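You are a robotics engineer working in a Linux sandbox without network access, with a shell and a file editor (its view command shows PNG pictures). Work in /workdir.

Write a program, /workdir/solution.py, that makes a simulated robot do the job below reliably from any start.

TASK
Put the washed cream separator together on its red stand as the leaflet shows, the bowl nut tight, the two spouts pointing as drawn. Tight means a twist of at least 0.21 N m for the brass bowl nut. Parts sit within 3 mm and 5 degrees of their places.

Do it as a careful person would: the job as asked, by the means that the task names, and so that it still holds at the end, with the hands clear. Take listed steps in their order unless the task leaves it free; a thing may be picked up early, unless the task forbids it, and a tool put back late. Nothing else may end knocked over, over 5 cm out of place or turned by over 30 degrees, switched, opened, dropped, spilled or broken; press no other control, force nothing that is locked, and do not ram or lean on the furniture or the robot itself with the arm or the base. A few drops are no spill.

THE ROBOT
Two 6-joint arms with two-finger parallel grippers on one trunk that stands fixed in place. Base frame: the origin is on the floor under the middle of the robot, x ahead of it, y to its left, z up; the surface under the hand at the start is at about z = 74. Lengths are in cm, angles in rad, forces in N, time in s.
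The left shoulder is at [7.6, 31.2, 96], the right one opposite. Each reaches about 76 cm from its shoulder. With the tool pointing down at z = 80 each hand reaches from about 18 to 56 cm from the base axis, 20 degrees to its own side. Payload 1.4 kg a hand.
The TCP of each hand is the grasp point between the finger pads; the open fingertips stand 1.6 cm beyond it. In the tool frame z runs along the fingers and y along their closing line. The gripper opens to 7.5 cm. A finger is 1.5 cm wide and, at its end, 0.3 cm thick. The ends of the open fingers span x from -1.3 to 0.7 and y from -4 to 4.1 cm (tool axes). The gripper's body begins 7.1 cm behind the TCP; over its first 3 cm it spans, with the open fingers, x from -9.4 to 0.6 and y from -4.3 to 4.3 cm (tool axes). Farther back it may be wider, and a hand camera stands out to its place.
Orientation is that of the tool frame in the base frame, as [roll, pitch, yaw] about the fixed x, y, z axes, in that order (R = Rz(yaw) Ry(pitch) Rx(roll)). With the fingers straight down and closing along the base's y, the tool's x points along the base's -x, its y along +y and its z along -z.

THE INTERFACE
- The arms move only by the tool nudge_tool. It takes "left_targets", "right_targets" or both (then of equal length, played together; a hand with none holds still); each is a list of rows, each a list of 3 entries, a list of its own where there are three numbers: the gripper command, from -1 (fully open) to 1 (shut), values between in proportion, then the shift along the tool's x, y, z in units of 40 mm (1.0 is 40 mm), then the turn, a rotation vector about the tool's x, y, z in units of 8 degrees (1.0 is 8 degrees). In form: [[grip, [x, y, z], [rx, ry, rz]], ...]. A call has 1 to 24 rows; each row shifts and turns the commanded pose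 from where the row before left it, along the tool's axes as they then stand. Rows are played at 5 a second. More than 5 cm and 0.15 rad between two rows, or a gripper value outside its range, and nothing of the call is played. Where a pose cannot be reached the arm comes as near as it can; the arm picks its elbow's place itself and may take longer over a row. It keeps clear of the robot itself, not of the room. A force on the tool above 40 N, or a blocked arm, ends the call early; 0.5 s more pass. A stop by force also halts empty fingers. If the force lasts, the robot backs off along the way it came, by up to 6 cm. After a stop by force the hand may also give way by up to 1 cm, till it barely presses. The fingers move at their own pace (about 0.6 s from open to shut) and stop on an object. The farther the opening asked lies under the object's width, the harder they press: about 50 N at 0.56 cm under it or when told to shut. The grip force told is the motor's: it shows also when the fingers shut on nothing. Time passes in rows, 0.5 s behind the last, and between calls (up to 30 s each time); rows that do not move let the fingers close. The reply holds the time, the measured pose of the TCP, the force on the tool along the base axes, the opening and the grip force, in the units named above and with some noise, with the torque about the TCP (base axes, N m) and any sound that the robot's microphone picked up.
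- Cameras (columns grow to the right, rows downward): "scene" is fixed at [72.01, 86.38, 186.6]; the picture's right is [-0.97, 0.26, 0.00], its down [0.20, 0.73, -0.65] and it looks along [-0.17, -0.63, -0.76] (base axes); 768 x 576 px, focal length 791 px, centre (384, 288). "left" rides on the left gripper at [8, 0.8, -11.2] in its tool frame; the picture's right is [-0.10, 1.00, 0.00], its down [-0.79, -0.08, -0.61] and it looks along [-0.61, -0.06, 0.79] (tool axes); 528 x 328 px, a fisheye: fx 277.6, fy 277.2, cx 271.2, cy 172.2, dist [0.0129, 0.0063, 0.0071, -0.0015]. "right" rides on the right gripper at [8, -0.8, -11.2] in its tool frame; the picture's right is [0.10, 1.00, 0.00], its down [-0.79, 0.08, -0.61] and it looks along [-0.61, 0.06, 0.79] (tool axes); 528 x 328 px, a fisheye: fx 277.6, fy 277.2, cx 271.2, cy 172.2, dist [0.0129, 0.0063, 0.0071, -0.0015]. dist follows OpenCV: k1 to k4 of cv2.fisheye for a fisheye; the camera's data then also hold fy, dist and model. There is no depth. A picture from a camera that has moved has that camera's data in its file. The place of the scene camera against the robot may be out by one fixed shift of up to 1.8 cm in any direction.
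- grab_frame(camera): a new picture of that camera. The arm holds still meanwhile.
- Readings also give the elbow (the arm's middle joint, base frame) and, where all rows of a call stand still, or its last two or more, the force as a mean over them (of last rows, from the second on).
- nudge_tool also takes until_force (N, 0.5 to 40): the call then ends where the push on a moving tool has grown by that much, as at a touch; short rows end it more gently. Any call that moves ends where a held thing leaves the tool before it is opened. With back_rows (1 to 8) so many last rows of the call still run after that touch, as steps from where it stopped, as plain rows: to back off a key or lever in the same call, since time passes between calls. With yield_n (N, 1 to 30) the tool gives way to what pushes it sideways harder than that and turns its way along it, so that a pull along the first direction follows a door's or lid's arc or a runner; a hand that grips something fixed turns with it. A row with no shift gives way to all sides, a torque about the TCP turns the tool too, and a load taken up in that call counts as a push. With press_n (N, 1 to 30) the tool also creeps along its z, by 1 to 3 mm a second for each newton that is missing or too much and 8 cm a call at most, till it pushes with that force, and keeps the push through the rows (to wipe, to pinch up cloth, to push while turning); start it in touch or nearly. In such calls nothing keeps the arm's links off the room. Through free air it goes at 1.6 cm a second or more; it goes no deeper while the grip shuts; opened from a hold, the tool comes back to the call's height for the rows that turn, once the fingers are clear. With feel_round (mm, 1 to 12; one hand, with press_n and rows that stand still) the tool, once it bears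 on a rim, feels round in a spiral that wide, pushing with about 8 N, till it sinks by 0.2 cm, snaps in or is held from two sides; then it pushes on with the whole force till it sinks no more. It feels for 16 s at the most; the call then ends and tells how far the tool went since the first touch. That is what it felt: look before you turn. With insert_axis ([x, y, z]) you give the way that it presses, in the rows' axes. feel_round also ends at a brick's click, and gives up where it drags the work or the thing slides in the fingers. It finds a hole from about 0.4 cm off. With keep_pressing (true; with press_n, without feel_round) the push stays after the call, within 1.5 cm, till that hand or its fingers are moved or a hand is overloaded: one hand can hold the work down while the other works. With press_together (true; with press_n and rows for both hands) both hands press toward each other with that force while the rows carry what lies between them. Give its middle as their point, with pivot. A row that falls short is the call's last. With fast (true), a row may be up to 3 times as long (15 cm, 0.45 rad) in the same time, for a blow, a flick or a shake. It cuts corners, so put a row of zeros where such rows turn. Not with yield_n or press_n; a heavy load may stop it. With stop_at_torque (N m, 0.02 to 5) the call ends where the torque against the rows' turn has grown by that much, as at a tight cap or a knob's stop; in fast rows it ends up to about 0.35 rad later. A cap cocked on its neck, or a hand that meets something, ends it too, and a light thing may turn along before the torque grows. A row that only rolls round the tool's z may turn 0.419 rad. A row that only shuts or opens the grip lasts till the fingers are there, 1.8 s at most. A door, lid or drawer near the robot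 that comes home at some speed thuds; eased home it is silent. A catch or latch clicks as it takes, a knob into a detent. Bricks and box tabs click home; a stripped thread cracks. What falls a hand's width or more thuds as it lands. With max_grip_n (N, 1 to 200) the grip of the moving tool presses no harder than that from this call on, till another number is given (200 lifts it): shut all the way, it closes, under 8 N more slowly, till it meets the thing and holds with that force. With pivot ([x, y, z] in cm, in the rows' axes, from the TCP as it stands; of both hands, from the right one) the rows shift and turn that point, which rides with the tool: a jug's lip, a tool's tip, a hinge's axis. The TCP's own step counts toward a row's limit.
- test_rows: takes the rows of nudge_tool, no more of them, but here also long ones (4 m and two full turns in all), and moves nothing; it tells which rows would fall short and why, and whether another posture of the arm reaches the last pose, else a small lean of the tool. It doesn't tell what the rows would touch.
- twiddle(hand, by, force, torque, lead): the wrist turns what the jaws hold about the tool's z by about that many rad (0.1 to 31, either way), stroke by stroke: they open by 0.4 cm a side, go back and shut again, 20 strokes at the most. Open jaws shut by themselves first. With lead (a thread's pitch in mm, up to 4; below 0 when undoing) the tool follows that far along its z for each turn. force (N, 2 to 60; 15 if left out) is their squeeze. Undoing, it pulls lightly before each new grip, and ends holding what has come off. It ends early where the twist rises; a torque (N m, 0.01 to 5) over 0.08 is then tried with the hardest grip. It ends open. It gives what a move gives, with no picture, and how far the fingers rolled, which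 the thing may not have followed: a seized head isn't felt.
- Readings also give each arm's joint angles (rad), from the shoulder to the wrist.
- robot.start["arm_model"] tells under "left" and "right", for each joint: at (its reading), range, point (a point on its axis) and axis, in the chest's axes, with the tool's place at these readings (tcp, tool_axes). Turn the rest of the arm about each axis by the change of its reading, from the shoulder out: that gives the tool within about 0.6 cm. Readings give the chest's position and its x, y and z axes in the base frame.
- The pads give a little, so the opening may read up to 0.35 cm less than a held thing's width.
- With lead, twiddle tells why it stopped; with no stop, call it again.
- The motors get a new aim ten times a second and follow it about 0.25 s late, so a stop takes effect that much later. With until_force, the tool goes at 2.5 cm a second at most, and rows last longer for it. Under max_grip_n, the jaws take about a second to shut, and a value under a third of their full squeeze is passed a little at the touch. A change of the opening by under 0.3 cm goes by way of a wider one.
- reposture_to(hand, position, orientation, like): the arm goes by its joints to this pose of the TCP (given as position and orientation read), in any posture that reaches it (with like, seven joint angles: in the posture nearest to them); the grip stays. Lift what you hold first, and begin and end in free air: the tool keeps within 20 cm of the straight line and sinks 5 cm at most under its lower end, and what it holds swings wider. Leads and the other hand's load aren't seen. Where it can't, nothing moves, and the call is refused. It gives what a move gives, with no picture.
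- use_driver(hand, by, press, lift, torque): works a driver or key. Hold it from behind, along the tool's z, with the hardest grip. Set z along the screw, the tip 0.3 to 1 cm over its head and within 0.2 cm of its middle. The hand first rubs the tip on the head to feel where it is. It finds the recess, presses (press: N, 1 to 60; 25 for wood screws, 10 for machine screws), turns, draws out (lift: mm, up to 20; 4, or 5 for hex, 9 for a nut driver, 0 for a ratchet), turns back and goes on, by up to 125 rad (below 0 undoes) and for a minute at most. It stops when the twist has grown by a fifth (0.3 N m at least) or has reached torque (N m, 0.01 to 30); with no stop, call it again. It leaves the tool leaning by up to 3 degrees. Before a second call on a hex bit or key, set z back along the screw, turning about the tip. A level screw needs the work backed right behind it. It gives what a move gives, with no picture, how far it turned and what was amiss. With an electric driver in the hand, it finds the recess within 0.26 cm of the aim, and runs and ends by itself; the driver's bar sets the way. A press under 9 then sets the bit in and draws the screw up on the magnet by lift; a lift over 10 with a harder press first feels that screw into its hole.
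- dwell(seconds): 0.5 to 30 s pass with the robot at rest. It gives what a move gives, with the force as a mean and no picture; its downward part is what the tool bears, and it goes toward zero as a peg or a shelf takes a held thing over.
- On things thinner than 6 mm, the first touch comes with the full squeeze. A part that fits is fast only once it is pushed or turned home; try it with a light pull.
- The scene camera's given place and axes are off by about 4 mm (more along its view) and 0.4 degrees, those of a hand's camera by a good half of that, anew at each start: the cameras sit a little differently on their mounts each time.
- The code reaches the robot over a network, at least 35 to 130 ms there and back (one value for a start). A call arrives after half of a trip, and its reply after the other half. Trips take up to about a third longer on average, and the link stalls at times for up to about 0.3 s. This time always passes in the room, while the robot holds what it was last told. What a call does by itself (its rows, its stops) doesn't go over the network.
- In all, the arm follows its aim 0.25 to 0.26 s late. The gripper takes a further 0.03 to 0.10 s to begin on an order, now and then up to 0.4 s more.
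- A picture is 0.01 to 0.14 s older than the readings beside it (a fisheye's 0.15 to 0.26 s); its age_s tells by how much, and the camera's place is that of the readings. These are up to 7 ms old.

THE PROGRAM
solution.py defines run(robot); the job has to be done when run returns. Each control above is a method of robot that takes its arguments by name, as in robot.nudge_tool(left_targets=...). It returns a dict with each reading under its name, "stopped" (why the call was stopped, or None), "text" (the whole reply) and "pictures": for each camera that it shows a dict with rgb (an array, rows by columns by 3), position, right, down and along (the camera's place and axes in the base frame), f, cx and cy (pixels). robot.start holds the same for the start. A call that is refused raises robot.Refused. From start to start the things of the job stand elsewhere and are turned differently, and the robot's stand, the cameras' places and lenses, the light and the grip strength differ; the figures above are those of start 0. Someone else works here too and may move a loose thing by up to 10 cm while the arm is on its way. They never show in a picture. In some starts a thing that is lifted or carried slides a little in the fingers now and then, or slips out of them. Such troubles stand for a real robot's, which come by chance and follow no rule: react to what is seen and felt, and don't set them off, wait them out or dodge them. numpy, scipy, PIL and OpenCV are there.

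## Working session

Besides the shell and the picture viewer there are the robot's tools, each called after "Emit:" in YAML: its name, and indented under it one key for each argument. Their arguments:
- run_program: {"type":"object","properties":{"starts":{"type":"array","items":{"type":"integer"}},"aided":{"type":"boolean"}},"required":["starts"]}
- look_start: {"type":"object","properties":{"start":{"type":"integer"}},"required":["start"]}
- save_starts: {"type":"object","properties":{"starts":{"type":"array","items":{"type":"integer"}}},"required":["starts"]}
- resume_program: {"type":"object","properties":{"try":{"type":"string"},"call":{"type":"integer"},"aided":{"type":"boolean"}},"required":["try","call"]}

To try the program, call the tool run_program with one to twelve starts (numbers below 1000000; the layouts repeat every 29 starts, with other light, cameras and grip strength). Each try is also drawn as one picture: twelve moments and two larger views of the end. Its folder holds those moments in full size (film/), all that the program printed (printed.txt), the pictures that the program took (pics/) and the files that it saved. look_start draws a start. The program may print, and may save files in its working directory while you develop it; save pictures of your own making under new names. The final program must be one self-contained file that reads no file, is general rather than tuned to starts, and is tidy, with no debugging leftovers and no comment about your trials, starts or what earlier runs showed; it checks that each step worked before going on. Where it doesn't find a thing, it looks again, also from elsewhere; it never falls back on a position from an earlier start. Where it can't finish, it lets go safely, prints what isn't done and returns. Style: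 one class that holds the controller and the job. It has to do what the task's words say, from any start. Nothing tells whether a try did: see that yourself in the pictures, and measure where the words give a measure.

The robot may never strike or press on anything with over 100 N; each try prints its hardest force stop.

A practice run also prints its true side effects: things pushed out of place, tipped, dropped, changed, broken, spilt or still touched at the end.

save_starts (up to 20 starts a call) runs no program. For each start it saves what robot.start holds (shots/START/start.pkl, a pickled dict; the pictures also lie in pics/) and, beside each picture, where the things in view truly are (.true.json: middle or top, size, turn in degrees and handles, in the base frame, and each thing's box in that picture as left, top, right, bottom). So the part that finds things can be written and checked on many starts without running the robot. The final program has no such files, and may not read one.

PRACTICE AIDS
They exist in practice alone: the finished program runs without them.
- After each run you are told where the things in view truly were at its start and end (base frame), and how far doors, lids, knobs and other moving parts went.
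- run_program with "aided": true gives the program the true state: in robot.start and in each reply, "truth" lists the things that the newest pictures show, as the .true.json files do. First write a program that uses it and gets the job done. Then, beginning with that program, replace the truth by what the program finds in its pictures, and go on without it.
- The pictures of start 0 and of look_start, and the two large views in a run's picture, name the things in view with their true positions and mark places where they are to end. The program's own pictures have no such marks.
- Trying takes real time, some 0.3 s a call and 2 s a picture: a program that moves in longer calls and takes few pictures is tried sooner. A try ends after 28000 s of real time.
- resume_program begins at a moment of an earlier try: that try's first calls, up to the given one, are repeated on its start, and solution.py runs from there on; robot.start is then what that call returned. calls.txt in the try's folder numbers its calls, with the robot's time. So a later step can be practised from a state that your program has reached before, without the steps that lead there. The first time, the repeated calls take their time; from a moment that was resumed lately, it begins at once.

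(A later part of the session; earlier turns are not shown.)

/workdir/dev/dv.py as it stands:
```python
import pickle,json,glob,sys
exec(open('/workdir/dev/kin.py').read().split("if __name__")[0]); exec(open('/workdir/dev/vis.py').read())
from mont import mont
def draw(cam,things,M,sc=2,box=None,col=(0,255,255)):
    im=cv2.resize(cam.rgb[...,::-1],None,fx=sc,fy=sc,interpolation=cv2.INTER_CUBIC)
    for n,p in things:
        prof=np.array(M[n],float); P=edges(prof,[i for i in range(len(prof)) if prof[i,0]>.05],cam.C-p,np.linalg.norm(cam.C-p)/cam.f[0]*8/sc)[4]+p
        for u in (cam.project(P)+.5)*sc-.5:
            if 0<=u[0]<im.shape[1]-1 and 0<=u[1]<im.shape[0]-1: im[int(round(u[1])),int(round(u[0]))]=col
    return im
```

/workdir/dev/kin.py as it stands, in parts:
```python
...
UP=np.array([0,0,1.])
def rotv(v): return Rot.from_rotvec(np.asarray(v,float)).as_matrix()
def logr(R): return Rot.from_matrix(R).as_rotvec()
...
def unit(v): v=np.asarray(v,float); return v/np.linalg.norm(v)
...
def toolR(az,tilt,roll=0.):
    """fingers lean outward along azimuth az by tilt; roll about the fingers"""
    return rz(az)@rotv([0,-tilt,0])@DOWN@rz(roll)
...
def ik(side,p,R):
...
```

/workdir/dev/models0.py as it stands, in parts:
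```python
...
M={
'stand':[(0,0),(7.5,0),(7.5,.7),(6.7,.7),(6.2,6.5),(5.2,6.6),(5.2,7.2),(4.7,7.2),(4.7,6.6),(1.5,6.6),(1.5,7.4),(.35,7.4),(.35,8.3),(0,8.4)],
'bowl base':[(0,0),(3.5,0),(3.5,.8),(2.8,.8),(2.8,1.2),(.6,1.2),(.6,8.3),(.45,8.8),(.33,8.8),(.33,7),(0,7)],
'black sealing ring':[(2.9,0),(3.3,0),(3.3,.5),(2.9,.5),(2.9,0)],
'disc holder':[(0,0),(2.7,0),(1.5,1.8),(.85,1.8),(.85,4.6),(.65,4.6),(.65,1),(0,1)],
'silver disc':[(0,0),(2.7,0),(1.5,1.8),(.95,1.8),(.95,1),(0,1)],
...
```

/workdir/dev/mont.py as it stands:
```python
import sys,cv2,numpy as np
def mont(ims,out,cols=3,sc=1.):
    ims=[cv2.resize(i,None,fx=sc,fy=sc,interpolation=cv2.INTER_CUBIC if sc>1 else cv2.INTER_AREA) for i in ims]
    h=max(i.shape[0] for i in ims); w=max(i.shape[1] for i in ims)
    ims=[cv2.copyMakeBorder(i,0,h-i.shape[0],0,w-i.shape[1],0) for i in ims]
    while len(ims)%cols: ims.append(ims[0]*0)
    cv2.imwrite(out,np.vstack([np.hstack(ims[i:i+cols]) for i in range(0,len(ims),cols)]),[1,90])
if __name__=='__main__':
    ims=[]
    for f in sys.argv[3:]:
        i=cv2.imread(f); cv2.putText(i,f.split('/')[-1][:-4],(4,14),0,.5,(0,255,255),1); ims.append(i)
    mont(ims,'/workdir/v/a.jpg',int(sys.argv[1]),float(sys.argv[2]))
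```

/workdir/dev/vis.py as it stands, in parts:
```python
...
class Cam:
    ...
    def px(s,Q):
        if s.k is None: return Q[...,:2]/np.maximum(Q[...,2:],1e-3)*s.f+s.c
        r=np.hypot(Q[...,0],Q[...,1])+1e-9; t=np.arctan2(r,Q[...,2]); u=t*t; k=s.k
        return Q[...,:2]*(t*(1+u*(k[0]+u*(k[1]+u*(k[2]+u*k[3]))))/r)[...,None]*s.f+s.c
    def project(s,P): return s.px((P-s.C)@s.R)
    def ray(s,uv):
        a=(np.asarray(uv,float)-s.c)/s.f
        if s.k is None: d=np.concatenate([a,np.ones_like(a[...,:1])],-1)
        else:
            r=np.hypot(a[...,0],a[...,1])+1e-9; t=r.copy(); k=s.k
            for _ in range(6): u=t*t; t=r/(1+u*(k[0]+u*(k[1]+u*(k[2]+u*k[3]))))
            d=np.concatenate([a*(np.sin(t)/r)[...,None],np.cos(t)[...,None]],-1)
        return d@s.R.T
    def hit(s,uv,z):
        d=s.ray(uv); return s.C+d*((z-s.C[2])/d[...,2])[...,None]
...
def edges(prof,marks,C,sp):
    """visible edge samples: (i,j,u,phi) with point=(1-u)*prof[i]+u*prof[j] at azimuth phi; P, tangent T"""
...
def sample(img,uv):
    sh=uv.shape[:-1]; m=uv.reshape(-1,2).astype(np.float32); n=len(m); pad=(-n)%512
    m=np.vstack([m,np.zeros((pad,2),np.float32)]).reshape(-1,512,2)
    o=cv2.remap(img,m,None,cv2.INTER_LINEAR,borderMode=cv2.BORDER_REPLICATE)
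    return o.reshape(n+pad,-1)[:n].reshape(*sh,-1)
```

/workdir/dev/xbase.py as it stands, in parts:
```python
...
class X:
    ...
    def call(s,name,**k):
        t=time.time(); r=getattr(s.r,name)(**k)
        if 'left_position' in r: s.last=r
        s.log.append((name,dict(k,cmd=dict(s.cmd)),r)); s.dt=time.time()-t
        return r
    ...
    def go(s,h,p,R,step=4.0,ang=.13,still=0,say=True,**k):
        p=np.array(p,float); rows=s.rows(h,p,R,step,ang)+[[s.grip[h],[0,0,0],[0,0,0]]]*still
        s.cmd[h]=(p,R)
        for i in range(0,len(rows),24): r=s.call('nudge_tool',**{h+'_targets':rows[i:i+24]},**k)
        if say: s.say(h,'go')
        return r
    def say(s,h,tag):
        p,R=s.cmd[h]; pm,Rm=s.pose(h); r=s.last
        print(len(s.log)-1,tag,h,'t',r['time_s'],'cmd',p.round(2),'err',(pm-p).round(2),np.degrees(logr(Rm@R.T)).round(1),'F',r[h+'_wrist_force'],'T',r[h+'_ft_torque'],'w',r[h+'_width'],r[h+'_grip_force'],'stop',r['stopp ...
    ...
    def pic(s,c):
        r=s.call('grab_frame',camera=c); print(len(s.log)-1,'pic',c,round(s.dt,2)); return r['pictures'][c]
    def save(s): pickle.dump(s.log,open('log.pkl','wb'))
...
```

View /workdir/v/a.jpg

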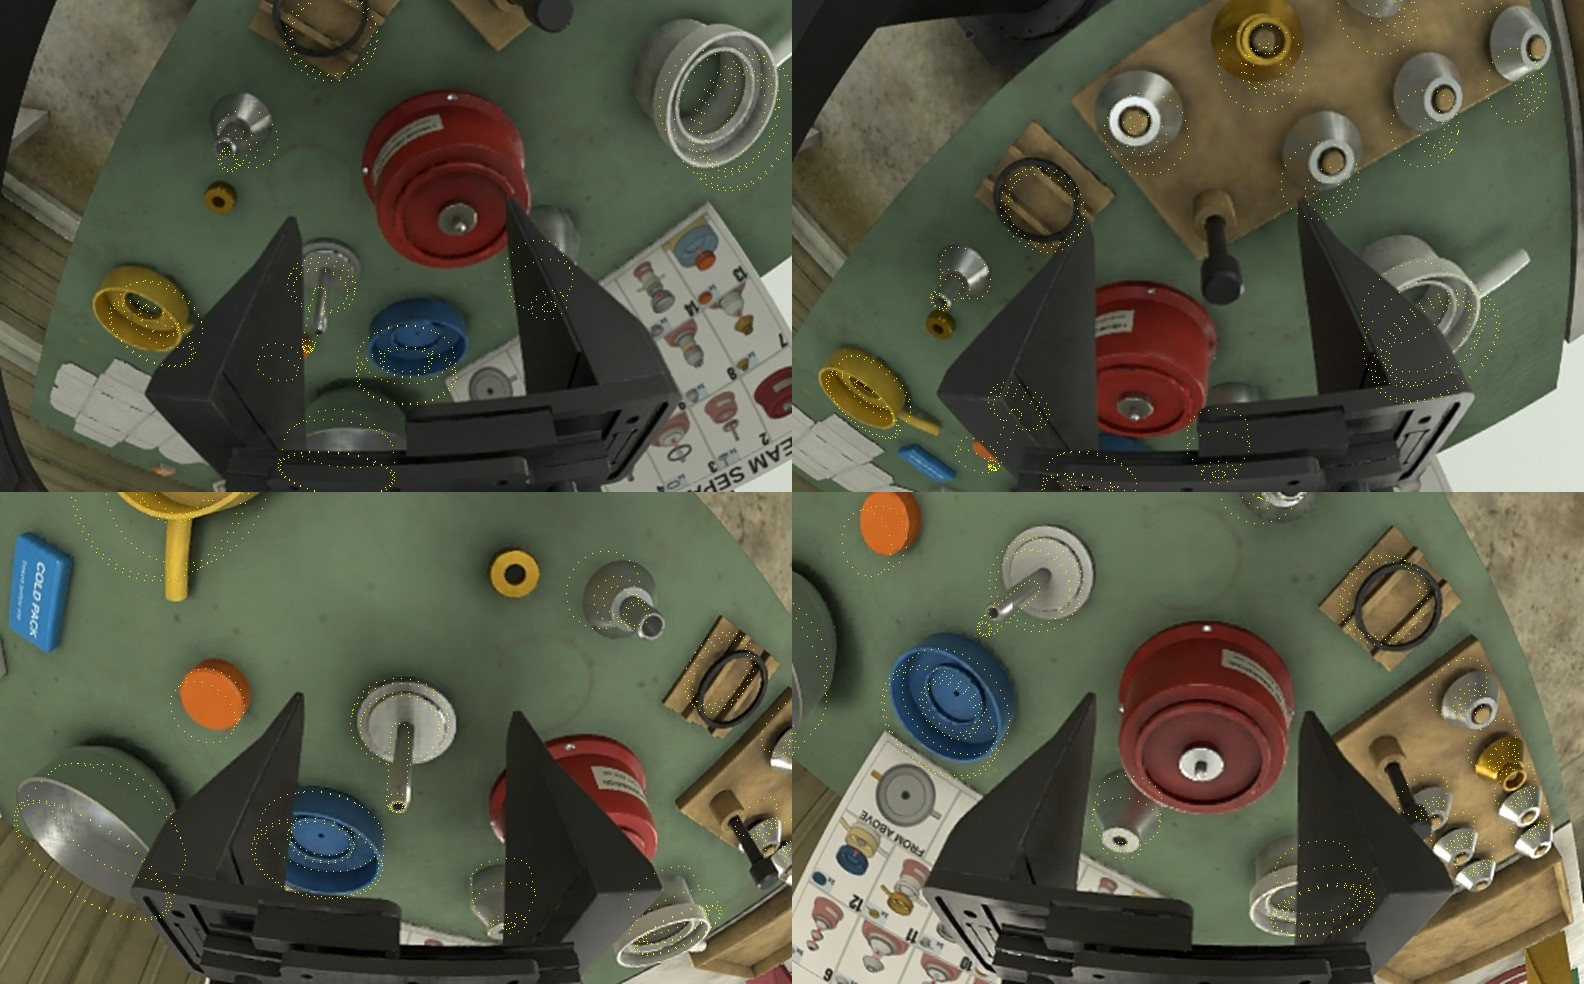

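```bash
cd /workdir/dev; cat >> dv.py <<'E'
import scipy.sparse as sps, scipy.sparse.linalg as spl
def prep(cam):
    if hasattr(cam,'img'): return
    g=cam.rgb.astype(np.float32); g=np.sqrt(g+4); g*=10/np.median(g)
    cam.img=cv2.GaussianBlur(g,(0,0),.6)
    b=cv2.GaussianBlur(g,(0,0),1.); gx=cv2.Sobel(b,5,1,0)/8; gy=cv2.Sobel(b,5,0,1)/8
    O=[]
    for k in range(8):
        a=k*np.pi/8; m=np.linalg.norm(gx*np.cos(a)+gy*np.sin(a),axis=2); t=np.linalg.norm(-gx*np.sin(a)+gy*np.cos(a),axis=2)
        m=np.maximum(m-t,0); O.append(m/(m+.2))
    cam.O=np.array(O)
def pix_edges(cam,n,p,M,spx=3,R=np.eye(3)):
    prof=np.array(M[n],float); C=R.T@(cam.C-p)
    I,J,U,PH,P,T=edges(prof,[i for i in range(len(prof)-(np.allclose(prof[0],prof[-1]))) if prof[i,0]>.12 and i not in SMOOTH.get(n,())],C,np.linalg.norm(C)/cam.f[0]*spx)
    P=P@R.T+p; uv=cam.project(P); t=cam.project(P+.01*T@R.T)-uv; t/=np.linalg.norm(t,axis=1)[:,None]+1e-12
    ok=(uv[:,0]>3)&(uv[:,0]<cam.w-4)&(uv[:,1]>3)&(uv[:,1]<cam.h-4)&(((P-cam.C)@cam.R)[:,2]>0)
    if getattr(cam,'mask',None) is not None: ok[ok]=~cam.mask[uv[ok,1].astype(int),uv[ok,0].astype(int)]
    return [a[ok] for a in (I,J,U,PH,P,uv,t)]
SMOOTH={}
def measure(cam,uv,t,W):
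    n=np.stack([-t[:,1],t[:,0]],1); s=np.arange(-W-1,W+1.01,.5)
    v=sum(sample(cam.img,uv[:,None]+n[:,None]*s[:,None]+k*t[:,None]) for k in (-1,0,1))/3
    g=np.linalg.norm(v[:,2:]-v[:,:-2],axis=2); s=s[1:-1]
    pk=(g[:,1:-1]>=g[:,2:])&(g[:,1:-1]>g[:,:-2]); gg=g[:,1:-1]
    sc=np.where(pk,gg/(gg+.4)*np.exp(-.5*(s[1:-1]/(W*.6))**2),0); k=sc.argmax(1); a=np.arange(len(k))
    l,m,r=g[a,k],g[a,k+1],g[a,k+2]; d=s[k+1]+.25*(l-r)/np.minimum(l-2*m+r,-1e-6)
    w=np.where(sc[a,k]>0,m*m/(m*m+.3**2),0)
    return n,np.where(w>0,d,0),w
def coarse(cam,things,M,rng=30,rolls=np.arange(-6,7,1.5)):
    best=(-1,); R0=cam.R.copy(); O=np.array([cv2.GaussianBlur(o,(0,0),1.5) for o in cam.O])
    if getattr(cam,'mask',None) is not None: O[:,cam.mask]=.1
    for it in range(2):
        R0=cam.R.copy(); E=[pix_edges(cam,n,p,M,4) for n,p in things]; P=np.vstack([e[4] for e in E]); t=np.vstack([e[6] for e in E]); b=np.round((np.arctan2(t[:,1],t[:,0])+np.pi/2)/(np.pi/8)).astype(int)%8
        g=np.arange(-7,7.1,.7) if it==0 else np.arange(-1,1.1,.25)
        for a in g:
            Rs=Rot.from_rotvec(np.radians([[a,c,r] for c in g for r in (rolls if it==0 else np.arange(-1.5,1.6,.5))])).as_matrix()
            uv=np.round(cam.px(((P-cam.C)@R0)@Rs)).astype(int); sc=O[b,uv[...,1].clip(0,cam.h-1),uv[...,0].clip(0,cam.w-1)].mean(1)
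            if sc.max()>best[0]: best=(sc.max(),R0@Rs[sc.argmax()])
        cam.R=best[1]
    return best[0]
def bundle(views,M,Ws,free_prof=True,fixed=(),M0=None,possig=None,verbose=True):
    """views: list of (cam,things) ; things: list of [name,pos] shared objects"""
    objs=[]; 
    for c,th in views:
        for o in th:
            if not any(o is q for q in objs): objs.append(o)
    for o in objs:
        if len(o)<3: o.append(o[1].copy())
    oi={id(o):6*len(views)+3*i for i,o in enumerate(objs)}; N=6*len(views)+3*len(objs); pi={}
    for n in M: pi[n]=N; N+=2*len(M[n])
    for W in Ws:
        rows=[];cols=[];vals=[];rs=[];m=0; stat=[]
        for vi,(cam,th) in enumerate(views):
            st=[]
            for o in th:
                n,p=o[:2]; I,J,U,PH,P,uv,t=pix_edges(cam,n,p,M)
                if len(I)<8: continue
                nn,d,w=measure(cam,uv,t,W); st.append(np.abs(d)[w>.5]); w=np.sqrt(w/(1+(d/(W*.25))**2))/.7
                G=np.stack([((cam.project(P+e*.01)-uv)*nn).sum(1)/.01 for e in np.eye(3)],1)
                Jc=np.hstack([-G,-np.cross(P-cam.C,G)]); gr=G[:,0]*np.cos(PH)+G[:,1]*np.sin(PH)
                A=np.hstack([Jc,G]+([np.stack([gr*(1-U),G[:,2]*(1-U),gr*U,G[:,2]*U],1)] if free_prof else []))
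                C_=np.hstack([np.tile(np.r_[6*vi+np.arange(6),oi[id(o)]+np.arange(3)],(len(I),1))]+([pi[n]+np.stack([2*I,2*I+1,2*J,2*J+1],1)] if free_prof else []))
                rows.append(np.repeat(m+np.arange(len(I)),A.shape[1])); cols.append(C_.ravel()); vals.append((A*w[:,None]).ravel()); rs.append(d*w); m+=len(I)
            stat.append(np.median(np.concatenate(st)) if st else 0)
        A=sps.csr_matrix((np.concatenate(vals),(np.concatenate(rows),np.concatenate(cols))),(m,N)); H=(A.T@A).toarray(); g=A.T@np.concatenate(rs)
        pr=np.zeros(N); r0=np.zeros(N); pr[:6*len(views)]=np.tile([1,1,1,100,100,100],len(views))
        for o in objs:
            i=oi[id(o)]; sg=np.array(possig.get(o[0],(.03,.03,.02))); pr[i:i+3]=1/sg**2; r0[i:i+3]=o[2]-o[1]
        for n in M:
            k=len(M[n]); pr[pi[n]:pi[n]+2*k]=1/.1**2; r0[pi[n]:pi[n]+2*k]=(np.array(M0[n])-np.array(M[n])).ravel()
            a=np.array(M0[n])
            for i in range(k):
                if a[i,1]==0: pr[pi[n]+2*i+1]=1e6
                if n not in ('stand','nut','plug') and (a[i,1]==a[:,1].max()): pr[pi[n]+2*i+1]=1e5
                if i<k-1:
                    for c in (0,1):
                        if a[i,c]==a[i+1,c]:
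                            u,v=pi[n]+2*i+c,pi[n]+2*i+2+c; e=M[n][i][c]-M[n][i+1][c]; kk=TIE
                            H[u,u]+=kk;H[v,v]+=kk;H[u,v]-=kk;H[v,u]-=kk; g[u]-=kk*e; g[v]+=kk*e
        x=np.linalg.solve(H+np.diag(pr),g+pr*r0)
        for vi,(cam,th) in enumerate(views): cam.C=cam.C+x[6*vi:6*vi+3]; cam.R=rotv(x[6*vi+3:6*vi+6])@cam.R
        for o in objs: o[1]=o[1]+x[oi[id(o)]:oi[id(o)]+3]
        if free_prof:
            for n in M:
                cl=np.allclose(M[n][0],M[n][-1]); M[n]=np.array(M[n],float)+x[pi[n]:pi[n]+2*len(M[n])].reshape(-1,2)
                if cl: M[n][-1]=M[n][0]
    if verbose: print('median px',np.round(stat,2))
    return H,pi
TIE=3000
def fingermask(cams):
    v=np.percentile([c.rgb.max(2) for c in cams],75,axis=0); g=np.percentile([c.rgb.astype(int).max(2)-c.rgb.min(2) for c in cams],75,axis=0)
    m=cv2.morphologyEx(((v<75)&(g<14)).astype(np.uint8),cv2.MORPH_OPEN,np.ones((3,3))); m=cv2.morphologyEx(m,cv2.MORPH_CLOSE,np.ones((11,11)))
    n,l=cv2.connectedComponents(m); m=(l==l[310,270]).astype(np.uint8)
    return cv2.dilate(m,np.ones((9,9)))>0
E
cat > t2.py <<'E'
from dv import *
from models0 import M
log=pickle.load(open('../runs/004_start5/log.pkl','rb'))
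T=log[0][2]['truth']
th=[[t['name'],np.array(t['centre'][:2]+t['foot_top_z'][:1])] for t in T]
V=[]
for i,l in enumerate(log):
    if l[0]=='grab_frame' and l[1]['camera']!='scene':
        c=Cam(l[2]['pictures'][l[1]['camera']]); c.side=l[1]['camera']; c.i=i; c.C0=c.C.copy(); c.R0=c.R.copy(); c.rep=l[2]; prep(c); V.append(c)
for s in ('left','right'):
    m=fingermask([c for c in V if c.side==s])
    for c in V:
        if c.side==s: c.mask=m
for c in V: print(round(coarse(c,th,M),2),end=' ')
ps={'white milk spout':(1,1,.02),'yellow cream spout':(1,1,.02)}
bundle([(c,th) for c in V],M,[8,6,5,4,3,3,2],False,M0=M,possig=ps)
for c in V: print(c.i,c.side,(c.C-c.C0).round(2),np.degrees(logr(c.R@c.R0.T)).round(1))
for o in th: print(o[0],(o[1]-o[2]).round(2))
pickle.dump((V,th),open('V1.pkl','wb'))
mont([draw(c,[o[:2] for o in th],M,1.5) for c in (V[1],V[4],V[8],V[13])],'../v/a.jpg',2)
E
time python3 t2.py
```

```text
0.44 0.43 0.39 0.39 0.43 0.44 0.47 0.47 0.5 0.42 0.47 0.57 0.56 0.52 median px [0.6  0.56 0.49 0.88 0.49 0.61 0.57 0.48 0.47 0.58 0.34 0.44 0.41 0.35]
6 left [-0.56 -0.24 -0.34] [-0.9 -5.  -3.1]
8 left [-0.15 -0.12 -0.24] [-0.9 -4.9 -3.2]
10 left [-0.26 -0.21 -0.32] [ 0.8 -5.4 -2.7]
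12 left [-0.35 -0.08 -0.45] [ 3.2 -3.9  4.7]
14 left [-0.63  0.26 -0.84] [-1.5 -5.1 -3.4]
16 left [-0.84  0.53 -1.1 ] [ 1.  -4.5 -3.5]
18 left [-0.65 -0.08 -0.7 ] [-3.6 -3.7 -3.1]
21 right [ 0.08  0.44 -0.05] [-1.7 -1.8  2.8]
23 right [ 0.03 -0.02  0.02] [-2.1 -1.3  2. ]
25 right [ 0.45 -0.46 -0.53] [-2.1 -5.7  7.9]
27 right [0.02 0.11 0.21] [-2.2 -0.1  1.8]
29 right [-0.04  0.15 -0.03] [-2.3 -1.   1.4]
31 right [0.06 0.17 0.02] [-2.6  0.2  1. ]
33 right [-0.13  0.41 -0.19] [-2.2 -2.4  2. ]
bowl base [-0.   -0.04  0.07]
black sealing ring [-0.01  0.08 -0.13]
disc holder [-0.07  0.08  0.05]
silver disc [-0.02 -0.06 -0.01]
silver disc [ 0.02  0.06 -0.  ]
silver disc [-0.06 -0.08  0.07]
silver disc [-0.04 -0.02 -0.01]
silver disc [ 0.03  0.02 -0.  ]
silver disc [ 0.02 -0.03  0.  ]
brass disc [-0.01  0.01  0.02]
bowl hood [0.05 0.07 0.07]
white milk spout [ 0.15 -0.2  -0.07]
yellow cream spout [ 0.04  0.   -0.02]
blue float chamber [ 0.1  -0.    0.03]
orange float [-0.02 -0.02 -0.08]
milk tank [ 0.02 -0.07 -0.01]
real	0m22.754s
user	0m20.212s
sys	0m2.297s
```

View /workdir/v/a.jpg

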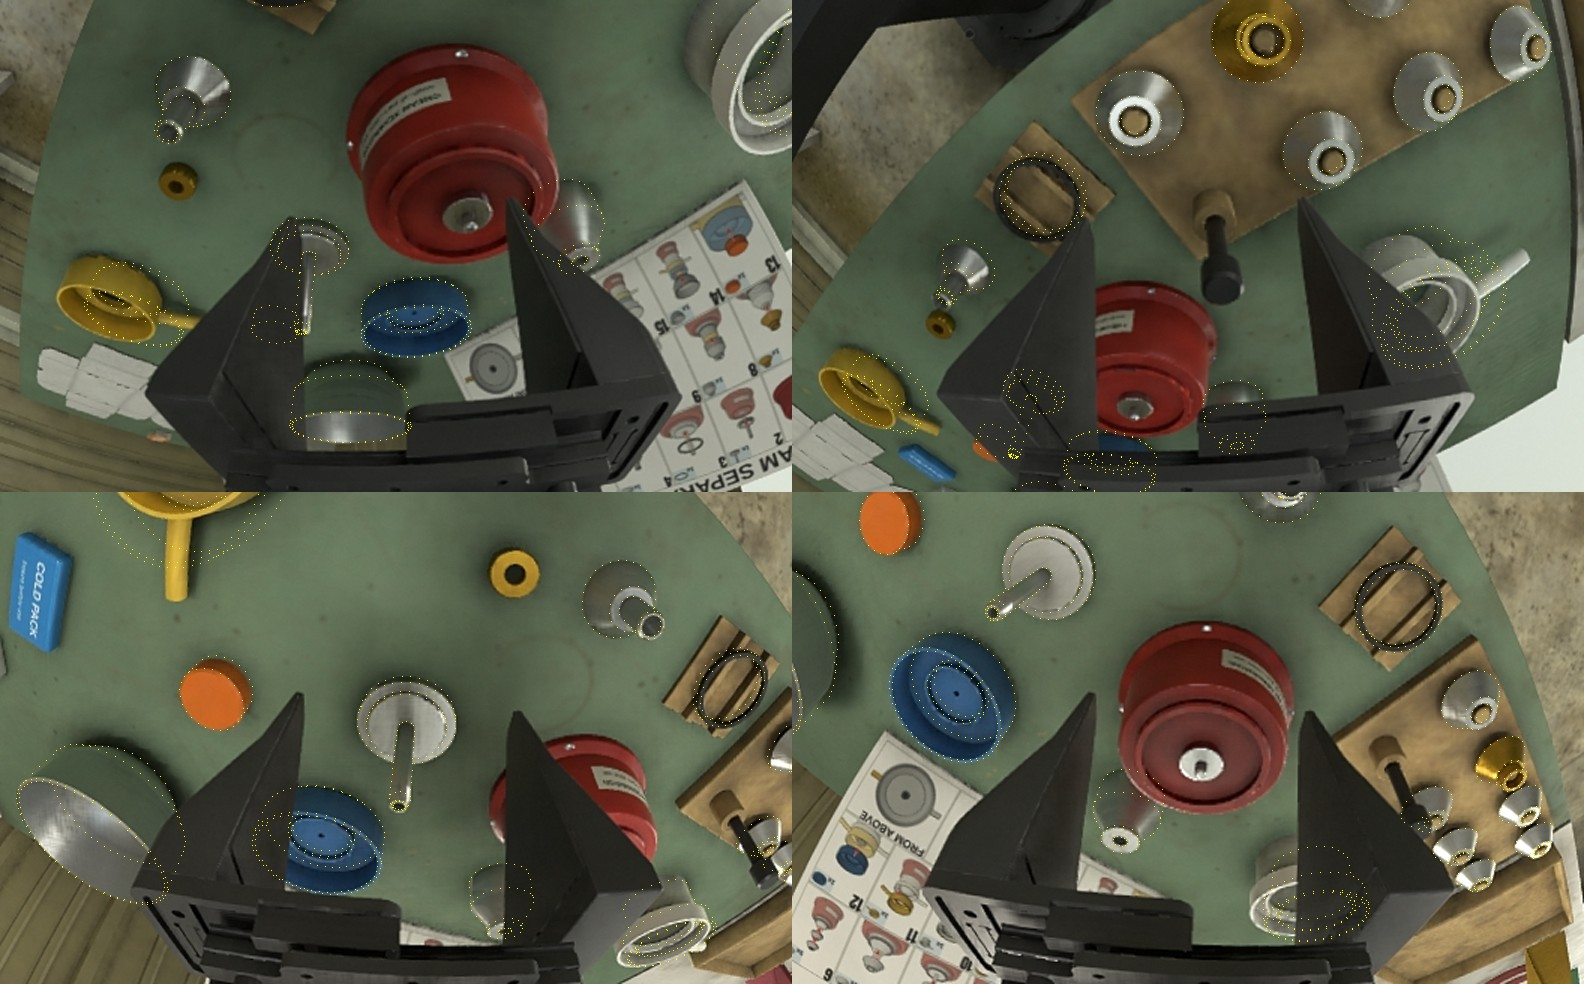

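```bash
cd /workdir/dev; cat >> dv.py <<'E'
def truth_things(T):
    th=[]
    for t in T:
        p=np.array(t['centre'][:2]+t['foot_top_z'][:1])
        if 'spout' in t['name']: a=np.radians(t['yaw']); p[:2]-=2.85*np.array([np.cos(a),np.sin(a)])
        th.append([t['name'],p])
    return th
def tri(obs):
    A=np.zeros((3,3)); b=np.zeros(3)
    for c,uv in obs:
        d=unit(c.ray(np.array(uv,float))); Q=np.eye(3)-np.outer(d,d); A+=Q; b+=Q@c.C
    return np.linalg.solve(A,b)
def crop(cam,th,M,o,size=390,m=1.15,gam=.7):
    prof=np.array(M[o[0]]); r=np.hypot(prof[:,0].max(),prof[:,1].max()/2)*m; c=o[1]+[0,0,prof[:,1].max()/2]
    v=Cam.__new__(Cam); v.C=cam.C; d=unit(c-cam.C); x=unit(np.cross(d,UP)); v.R=np.array([x,np.cross(d,x),d]).T; v.k=None
    v.f=np.ones(2)*size/2/r*np.linalg.norm(c-cam.C); v.c=np.ones(2)*(size-1)/2
    uv=np.stack(np.meshgrid(np.arange(size),np.arange(size)),-1); mp=cam.project(v.C+v.ray(uv)).astype(np.float32)
    v.rgb=(255*(cv2.remap(cam.rgb,mp,None,cv2.INTER_CUBIC)/255.)**gam).astype(np.uint8)
    return draw(v,[o[:2]],M,1,col=(255,0,255))
E
cat > t3.py <<'E'
from dv import *
from models0 import M
log=pickle.load(open('../runs/004_start5/log.pkl','rb'))
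V,_=pickle.load(open('V1.pkl','rb')); th=truth_things(log[0][2]['truth'])
for c in V: c.C=c.C0.copy(); c.R=c.R0.copy(); coarse(c,th,M)
bundle([(c,th) for c in V],M,[8,6,5,4,3,3,2],False,M0=M,possig={})
D={c.i:c for c in V}
print('hub',tri([(D[8],(311,142)),(D[10],(163,123)),(D[33],(272,181))]))
print('stand foot',[D[33].hit(np.array(u),74.5) for u in [(276,86),(218,145),(334,135)]])
print('nut',tri([(D[8],(118,124)),(D[23],(343,54)),(D[27],(493,29))]))
print('plug',tri([(D[14],(287,191)),(D[18],(460,186)),(D[12],(43,97))]),'socket',tri([(D[14],(282,142)),(D[18],(413,146)),(D[12],(91,47))]))
for c in V: print(c.i,c.side,(c.C-c.C0).round(2),np.degrees(logr(c.R@c.R0.T)).round(1))
pickle.dump((V,th),open('V1.pkl','wb'))
E
time python3 t3.py
```

```text
median px [0.55 0.6  0.49 0.78 0.52 0.57 0.64 0.4  0.37 0.29 0.3  0.34 0.41 0.33]
hub [48.14299738  3.07411303 81.61928867]
stand foot [array([42.99931378, -2.01130737, 74.5       ]), array([53.45466803, -1.57757129, 74.5       ]), array([42.26379443,  6.95386931, 74.5       ])]
nut [ 35.43396578 -12.95091902  75.29201179]
plug [39.32459785 15.82309044 85.36902816] socket [39.06529923 15.87417485 78.177302  ]
6 left [-0.74 -0.17 -0.97] [-1.4 -5.5 -3. ]
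8 left [-0.23 -0.23 -0.56] [-1.1 -5.  -3. ]
10 left [-0.33 -0.11 -0.5 ] [ 0.4 -5.4 -2.6]
12 left [-0.54  0.05 -0.29] [ 2.  -4.3 -2.2]
14 left [-0.63  0.26 -0.82] [-1.5 -5.1 -3.3]
16 left [-0.81  0.57 -1.1 ] [ 1.  -4.5 -3.5]
18 left [-0.53  0.17 -0.46] [-4.4 -3.4 -2.8]
21 right [-0.04  0.24 -0.23] [-1.3 -2.2  2.9]
23 right [-0.    0.13 -0.17] [-2.4 -1.5  2. ]
25 right [-0.14 -0.02 -0.3 ] [-2.  -0.7  2.6]
27 right [-0.02  0.17  0.11] [-2.3 -0.2  1.8]
29 right [-0.03  0.26 -0.06] [-2.5 -0.9  1.2]
31 right [0.05 0.23 0.06] [-2.8  0.2  1. ]
33 right [-0.03  0.41 -0.16] [-2.2 -2.2  2. ]
real	0m17.166s
user	0m16.006s
sys	0m1.138s
```

```bash
cd /workdir/dev; cat > t4.py <<'E'
from dv import *
from models0 import M
import copy
V,th=pickle.load(open('V1.pkl','rb'))
M['plug']=[(0,0),(.55,0),(.55,5.2),(1.1,5.2),(1.1,7.3),(0,7.3)]
M['stand']=[(0,0),(7.3,0),(7.3,.7),(6.6,.7),(6.2,6.5),(5.2,6.6),(5.2,7.2),(4.7,7.2),(4.7,6.6),(1.5,6.6),(1.5,7.6),(.35,7.6),(.35,8.5),(0,8.6)]
M0=copy.deepcopy(M)
th+=[['stand',np.array([48.15,3.07,74])],['nut',np.array([35.43,-12.95,74])],['plug',np.array([39.15,15.85,78.1])]]
ps={k:(1,1,.01) for k in ('stand','nut','plug')}
bundle([(c,th) for c in V],M,[5,4,3],False,M0=M0,possig=ps)
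bundle([(c,th) for c in V],M,[5,4,4,3,3,3,2,2,2,2],True,M0=M0,possig=ps)
for n in M: print(repr(n)+':',[tuple(x) for x in np.round(M[n],2).tolist()],',')
for o in th[-3:]: print(o)
pickle.dump((V,th,M),open('V2.pkl','wb'))
D={c.i:c for c in V}; O={o[0]:o for o in th}
mont([crop(D[i],th,M,O[n]) for i,n in [(8,'stand'),(10,'stand'),(27,'bowl base'),(10,'bowl hood'),(8,'disc holder'),(12,'white milk spout'),(6,'white milk spout'),(25,'yellow cream spout'),(29,'blue float chamber'),(31,'milk tank'),(18,'plug'),(16,'brass disc')]],'../v/a.jpg',4)
E
time python3 t4.py
```

```text
median px [0.55 0.66 0.6  0.97 0.59 0.53 0.7  0.43 0.46 0.47 0.41 0.42 0.45 0.43]
median px [0.29 0.35 0.33 0.45 0.33 0.28 0.47 0.17 0.25 0.19 0.2  0.28 0.26 0.28]
'stand': [(0.0, 0.0), (6.97, 0.0), (7.06, 0.35), (6.72, 0.42), (5.83, 6.23), (5.49, 6.86), (5.49, 7.03), (4.57, 7.06), (4.59, 6.66), (1.4, 6.66), (1.42, 7.8), (0.34, 7.79), (0.33, 8.51), (0.0, 8.6)] ,
'bowl base': [(0.0, 0.0), (3.51, 0.0), (3.51, 0.77), (2.79, 0.78), (2.78, 1.18), (0.59, 1.18), (0.6, 8.22), (0.47, 8.8), (0.31, 8.8), (0.31, 7.0), (0.0, 7.0)] ,
'black sealing ring': [(2.94, 0.0), (3.28, 0.0), (3.29, 0.5), (2.86, 0.5), (2.94, 0.0)] ,
'disc holder': [(0.0, 0.0), (2.69, 0.0), (1.44, 1.84), (0.89, 1.84), (0.87, 4.6), (0.63, 4.6), (0.63, 1.0), (0.0, 1.0)] ,
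'silver disc': [(0.0, -0.0), (2.7, -0.0), (1.45, 1.8), (0.94, 1.8), (0.98, 1.13), (0.0, 1.13)] ,
'brass disc': [(0.0, -0.0), (2.68, -0.0), (1.44, 1.8), (1.25, 1.8), (1.25, 2.8), (0.94, 2.8), (0.94, 1.02), (0.0, 1.02)] ,
'bowl hood': [(0.0, 0.0), (3.19, 0.0), (3.2, 2.8), (1.34, 5.74), (1.71, 6.0), (0.61, 6.0), (0.61, 4.0), (0.0, 4.0)] ,
'white milk spout': [(4.22, -0.0), (5.01, -0.0), (5.0, 4.6), (5.81, 4.6), (5.81, 6.6), (5.46, 6.6), (5.46, 4.81), (4.21, 4.81), (4.21, 5.45), (4.0, 5.55), (3.98, 4.42), (4.22, -0.0)] ,
'yellow cream spout': [(2.8, 0.0), (5.19, 0.0), (5.78, 0.68), (5.8, 4.0), (5.48, 4.0), (5.49, 0.94), (2.85, 0.94), (2.87, 1.48), (2.58, 1.49), (2.8, 0.0)] ,
'blue float chamber': [(0.0, 0.0), (5.28, 0.0), (5.76, 0.6), (5.8, 3.6), (5.46, 3.6), (5.48, 1.0), (3.14, 0.99), (3.17, 1.15), (2.71, 1.1), (2.74, 1.03), (0.0, 1.01)] ,
'orange float': [(0.0, 0.0), (2.51, 0.0), (2.58, 2.0), (0.0, 2.0)] ,
'milk tank': [(0.0, 0.0), (5.09, 0.0), (7.62, 3.02), (8.63, 8.49), (8.27, 8.51), (7.71, 3.23), (5.33, 0.56), (1.08, 0.56), (1.08, 1.92), (0.66, 1.92), (0.66, 0.5), (0.0, 0.5)] ,
'nut': [(0.0, 0.0), (1.39, 0.0), (1.4, 1.31), (0.62, 1.33), (0.62, 0.11), (0.0, 0.11)] ,
'plug': [(0.0, -0.0), (0.57, -0.0), (0.56, 5.14), (1.05, 5.14), (1.06, 7.08), (0.0, 7.09)] ,
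['stand', array([47.99216119,  2.9792792 , 74.01417737]), array([48.15,  3.07, 74.  ])]
['nut', array([ 35.43808612, -12.89810004,  74.00031742]), array([ 35.43, -12.95,  74.  ])]
['plug', array([39.23646132, 15.86812376, 78.0891007 ]), array([39.15, 15.85, 78.1 ])]
real	0m14.173s
user	0m12.:00s
sys	0m1.220s
```

View /workdir/v/a.jpg

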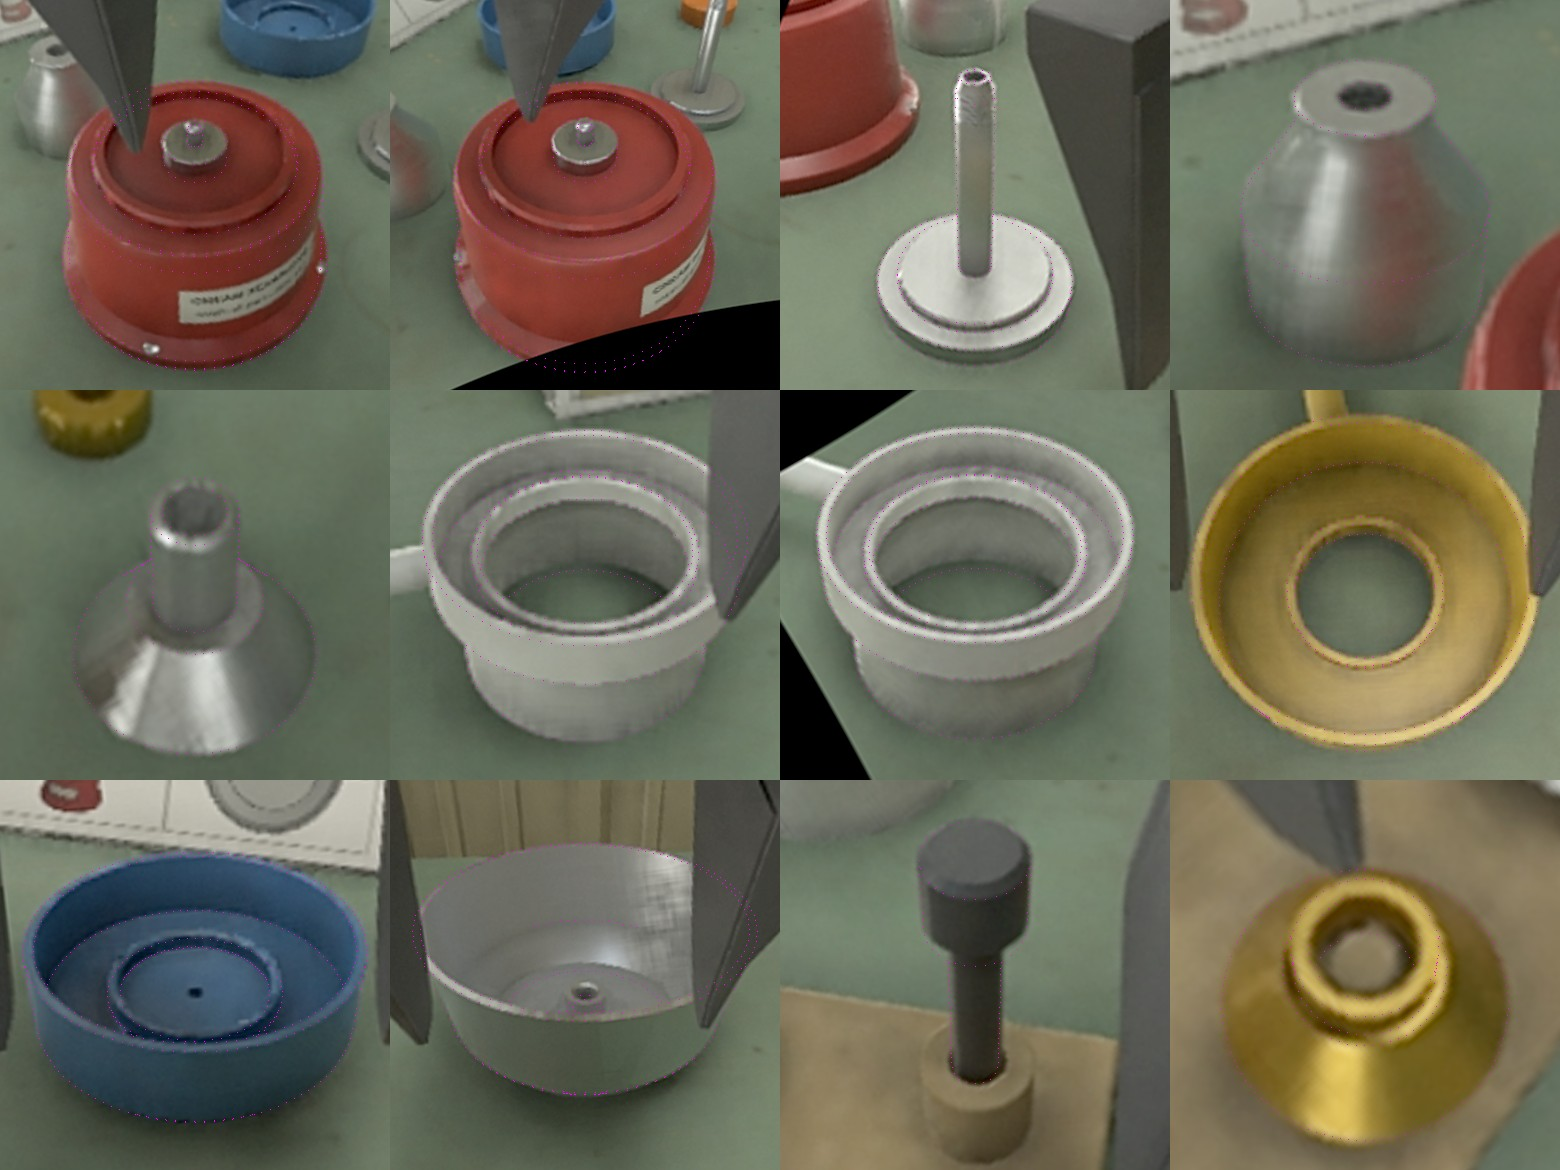

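```bash
cd /workdir/dev; cat >> xbase.py <<'E'
    def polar(s,h,az,r,z,tilt=0,roll=0):
        sg=1 if h=='left' else -1; a=np.radians(az)*sg
        return np.array([6+r*np.cos(a),30*sg+r*np.sin(a),z]),toolR(a,np.radians(tilt),np.radians(roll))
    def park(s,h): s.go(h,*s.polar(h,35,26,102),say=False)
    def hop(s,h,p,R,z=90,**k):
        p0,R0=s.cmd[h]; rows=[]
        for a,b in ((np.r_[p0[:2],max(z,p0[2])],R0),(np.r_[p[:2],max(z,p[2])],R),(p,R)):
            if np.linalg.norm(a-s.cmd[h][0])>.01: rows+=s.rows(h,a,b); s.cmd[h]=(a,b)
        rows+=[[s.grip[h],[0,0,0],[0,0,0]]]
        for i in range(0,len(rows),24): r=s.call('nudge_tool',**{h+'_targets':rows[i:i+24]},**k)
        s.say(h,'hop')
        if 'reach' in r['text'] or 'leant' in r['text']: print(r['text'])
    def at(s,h,p,tilt,daz=0,roll=0):
        sh=np.array([6,30 if h=='left' else -30]); p=np.array(p,float); az=np.arctan2(*(p[:2]-sh)[::-1])+np.radians(daz)
        R=toolR(az,np.radians(tilt),np.radians(roll)); q,m=ik(h,p,R)
        assert m>0.1 and abs(q[4])<1.53,(h,p,tilt,q,m)
        return p,R
E
cat > e2.py <<'E'
PL={'left':[((48,3,88),25,0,0),((48,3,87),40,0,0),((48,3,88),52,0,0),((48,3,88),40,25,0),((48,3,88),40,-25,0),((48,3,95),45,0,0),((48,3,88),40,0,0),((48,3,88),40,0,25),
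 ((60,6,84),35,10,0),((55,25,85),20,0,0),((51,25,89),0,0,0),((55,25,85),45,-10,0),((39,16,89),35,0,0),((39,24.3,83),10,0,0),((39,32.7,82.5),35,0,0),((30.7,24.1,83),15,0,0),((30.7,24.1,83.5),40,0,0),((31.8,5.8,80),20,0,0),((31.8,5.8,81),40,0,0)],
 'right':[((35.4,-12.9,79),15,0,0),((35.4,-12.9,80),42,0,0),((32.8,-5.8,82),10,0,0),((32.8,-5.8,82),42,0,0),((48,-13,86),35,0,0),((35,-33,83),0,0,0),((35,-33,82),42,0,0),((53,-26,80),35,0,0),((62,-14,83),32,-10,0),((58,-16,86),22,0,0),((67,-33,87),48,0,0),((62,-33,92),38,0,0),((48,3,87),40,0,0),((48,3,88),30,-20,-20)]}
def run(robot):
    x=X(robot)
    try:
        x.park('right')
        for h in ('left','right'):
            for p,t,da,ro in PL[h]:
                x.hop(h,*x.at(h,p,t,da,ro)); x.pic(h)
            if h=='left':
                p,R=x.at(h,(48,3,90),40); x.hop(h,p,R,z=92)
                for d in ((2,2,0),(-2,-2,0),(2,-2,0),(-2,2,0),(0,0,3),(0,0,-2)):
                    x.go(h,p+d,R,say=False); x.go(h,p,R,step=1,still=1); x.pic(h)
                for w in ((.1,0,0),(-.1,0,0),(0,.1,0),(0,-.1,0),(0,0,.1),(0,0,-.1)):
                    x.go(h,p,R@rotv(w),say=False); x.go(h,p,R,ang=.04,still=1); x.pic(h)
                for k in range(1,8): x.go(h,p+[0,.05*k,0],R,still=1)
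                for k in range(1,8): x.go(h,p+[.05*k,.35,0],R,still=1)
            x.hop(h,*x.polar(h,0,30,98),z=95); x.park(h)
        x.go('left',*x.polar('left',-28,36,92))
        x.go('right',*x.polar('right',52,35,104,48))
        for ro,g in ((0,-1),(-50,-1),(-100,-1),(40,-1),(40,1),(-50,1)):
            x.grip['left']=g; x.go('left',*x.polar('left',-28,36,92,0,ro),still=3); x.pic('right'); x.pic('left')
        x.pic('scene')
    finally: x.save()
E
cat kin.py xbase.py e2.py | sed '/^if __name__/,/print(.   .,/d' > ../solution.py; cd ..; python3 -c "
from solution import *
x=X.__new__(X)
for h in PL:
    for a in PL[h]:
        try: x.at(h,*a)
        except AssertionError as e: print(e)
print(ik('right',*x.polar('right',52,35,104,48)),ik('left',*x.polar('left',35,26,102)))
"
```

```text
(array([-9.07571211e-01, -2.70323041e-01,  0.00000000e+00,  2.00530716e+00,
        5.68850492e-01,  1.57079633e+00, -2.09887336e-16]), np.float64(18.82316073659669)) (array([-6.10865238e-01,  1.32418878e-01,  0.00000000e+00,  1.52533788e+00,
        1.48383590e+00,  1.57079633e+00,  7.76539551e-18]), np.float64(10.291194985824752))
```

Emit:
run_program:
  starts: [5]
  aided: true

```text
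start 5: the program ran to its end; ended at 154 s after 143 calls; force stops 0; side effects: none; picture: runs/005_start5/film.png
truly, at the start (base frame, cm): bowl base middle [48.2, -12.8, 78.4], turned 62.0 degrees; black sealing ring middle [31.8, 5.8, 75.6], turned -80.0 degrees; disc holder middle [32.8, -5.8, 76.3], turned 18.0 degrees; silver disc middle [30.4, 40.9, 77.7], turned -89.0 degrees; silver disc middle [30.5, 32.5, 77.7], turned -89.0 degrees; silver disc middle [30.9, 15.7, 77.7], turned -89.0 degrees; silver disc middle [38.8, 41.1, 77.7], turned -89.0 degrees; silver disc middle [38.9, 32.7, 77.7], turned -89.0 degrees; silver disc middle [39.1, 24.3, 77.7], turned -89.0 degrees; brass disc middle [30.7, 24.1, 78.2], turned -89.0 degrees; bowl hood middle [60.6, 5.4, 77.0], turned -150.0 degrees; white milk spout middle [54.9, 28.0, 77.3], turned 89.0 degrees; yellow cream spout middle [38.1, -32.6, 76.0], turned 10.0 degrees; blue float chamber middle [62.6, -13.6, 75.8], turned 77.0 degrees; orange float middle [52.9, -26.3, 75.0], turned -127.0 degrees; milk tank middle [70.0, -33.3, 78.2], turned -8.0 degrees
truly, at the end (base frame, cm): bowl base middle [48.2, -12.8, 78.4], turned 62.0 degrees; black sealing ring middle [31.8, 5.8, 75.6], turned -80.0 degrees; disc holder middle [32.8, -5.8, 76.3], turned 18.0 degrees; silver disc middle [30.4, 40.9, 77.7], turned -89.0 degrees; silver disc middle [30.5, 32.5, 77.7], turned -89.0 degrees; silver disc middle [30.9, 15.7, 77.7], turned -89.0 degrees; silver disc middle [38.8, 41.1, 77.7], turned -89.0 degrees; silver disc middle [38.9, 32.7, 77.7], turned -89.0 degrees; silver disc middle [39.1, 24.3, 77.7], turned -89.0 degrees; brass disc middle [30.7, 24.1, 78.2], turned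 -89.0 degrees; bowl hood middle [60.6, 5.4, 77.0], turned -150.0 degrees; white milk spout middle [54.9, 28.0, 77.3], turned 89.0 degrees; yellow cream spout middle [38.1, -32.6, 76.0], turned 10.0 degrees; blue float chamber middle [62.6, -13.6, 75.8], turned 77.0 degrees; orange float middle [52.9, -26.3, 75.0], turned -127.0 degrees; milk tank middle [70.0, -33.3, 78.2], turned -8.0 degrees
15  0.03 -0.21] [-0.1  0.1 -0.1] F [-2.9, -0.8, -0.8] T [-0.04, -0.05, -0.03] w 7.51 0.2 stop None pics [] 1.29
112 pic right 2.4
113 hop right t 120.0 cmd [ 67. -33.  87.] err [ 0.11 -0.24 -0.13] [-0.4  0.2  0.2] F [0.1, -0.2, 1.5] T [-0.06, 0.02, 0.01] w 7.51 0.0 stop None pics [] 1.36
114 pic right 2.14
115 hop right t 121.5 cmd [ 62. -33.  92.] err [ 0.4   0.   -0.33] [-0.3 -0.2  0.1] F [7.1, -0.1, 0.3] T [-0.01, -0.03, -0.02] w 7.51 0.2 stop None pics [] 0.86
116 pic right 1.87
117 hop right t 124.5 cmd [48.  3. 87.] err [0.24 0.12 0.17] [0.  0.4 0.1] F [0.1, 0.7, 1.7] T [-0.01, 0.02, -0.01] w 7.51 0.1 stop None pics [] 2.0
118 pic right 2.39
119 hop right t 126.2 cmd [48.  3. 88.] err [0.15 0.14 0.31] [0.2 0.  0.4] F [-7.1, -6.9, -1.5] T [0.03, -0.03, 0.09] w 7.51 0.1 stop None pics [] 0.98
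120 pic right 1.65
121 hop right t 129.2 cmd [ 36. -30.  98.] err [ 0.03  0.26 -0.13] [-0.5  0.  -0.2] F [3.5, -1.1, 1.6] T [-0.04, -0.03, -0.02] w 7.51 0.0 stop None pics [] 2.47
123 go left t 133.2 cmd [37.79 13.1  92.  ] err [ 0.04 -0.03  0.09] [-0.1  0.   0.3] F [-6.4, 2.5, -0.8] T [-0.02, 0.06, 0.05] w 7.5 0.0 stop None pics [] 2.17
124 go right t 135.2 cmd [ 27.55 -57.58 104.  ] err [-0.11  0.07  0.06] [0.1 0.6 0.1] F [2.7, -2.6, 1.7] T [-0.03, 0.06, -0.02] w 7.51 0.0 stop None pics [] 1.67
125 go left t 136.6 cmd [37.79 13.1  92.  ] err [ 0.07 -0.08  0.09] [-0.2  0.1  0.2] F [-4.3, 1.9, -0.2] T [-0.02, 0.05, 0.05] w 7.5 0.1 stop None pics [] 0.83
126 pic right 1.88
127 pic left 1.95
128 go left t 139.3 cmd [37.79 13.1  92.  ] err [-0.04  0.04  0.03] [ 0.1  0.2 -0.2] F [2.1, -1.2, 0.7] T [0.0, 0.01, -0.02] w 7.5 0.0 stop None pics [] 1.42
129 pic right 1.72
130 pic left 1.5
131 go left t 142.1 cmd [37.79 13.1  92.  ] err [ 0.    0.03 -0.01] [ 0.   0.1 -0.2] F [-0.1, 0.3, -0.9] T [-0.02, -0.03, -0.04] w 7.5 0.0 stop None pics [] 1.54
132 pic right 2.21
133 pic left 1.81
134 go left t 147.2 cmd [37.79 13.1  92.  ] err [ 0.08  0.03 -0.05] [0.3 0.3 0.2] F [2.9, -2.6, 0.3] T [-0.01, 0.02, 0.02] w 7.5 0.1 stop None pics [] 2.91
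135 pic right 1.47
136 pic left 1.44
137 go left t 149.2 cmd [37.79 13.1  92.  ] err [0.1  0.07 0.03] [0.1 0.1 0.1] F [2.7, -1.1, 0.7] T [-0.01, 0.01, 0.01] w 0.02 35.7 stop None pics [] 0.96
138 pic right 1.78
139 pic left 1.62
140 go left t 153.1 cmd [37.79 13.1  92.  ] err [ 0.11  0.   -0.03] [ 0.2  0.3 -0.4] F [3.1, -2.0, 0.4] T [0.02, 0.01, 0.0] w 0.02 35.7 stop None pics [] 2.12
141 pic right 2.52
142 pic left 2.31
143 pic scene 1.72
```

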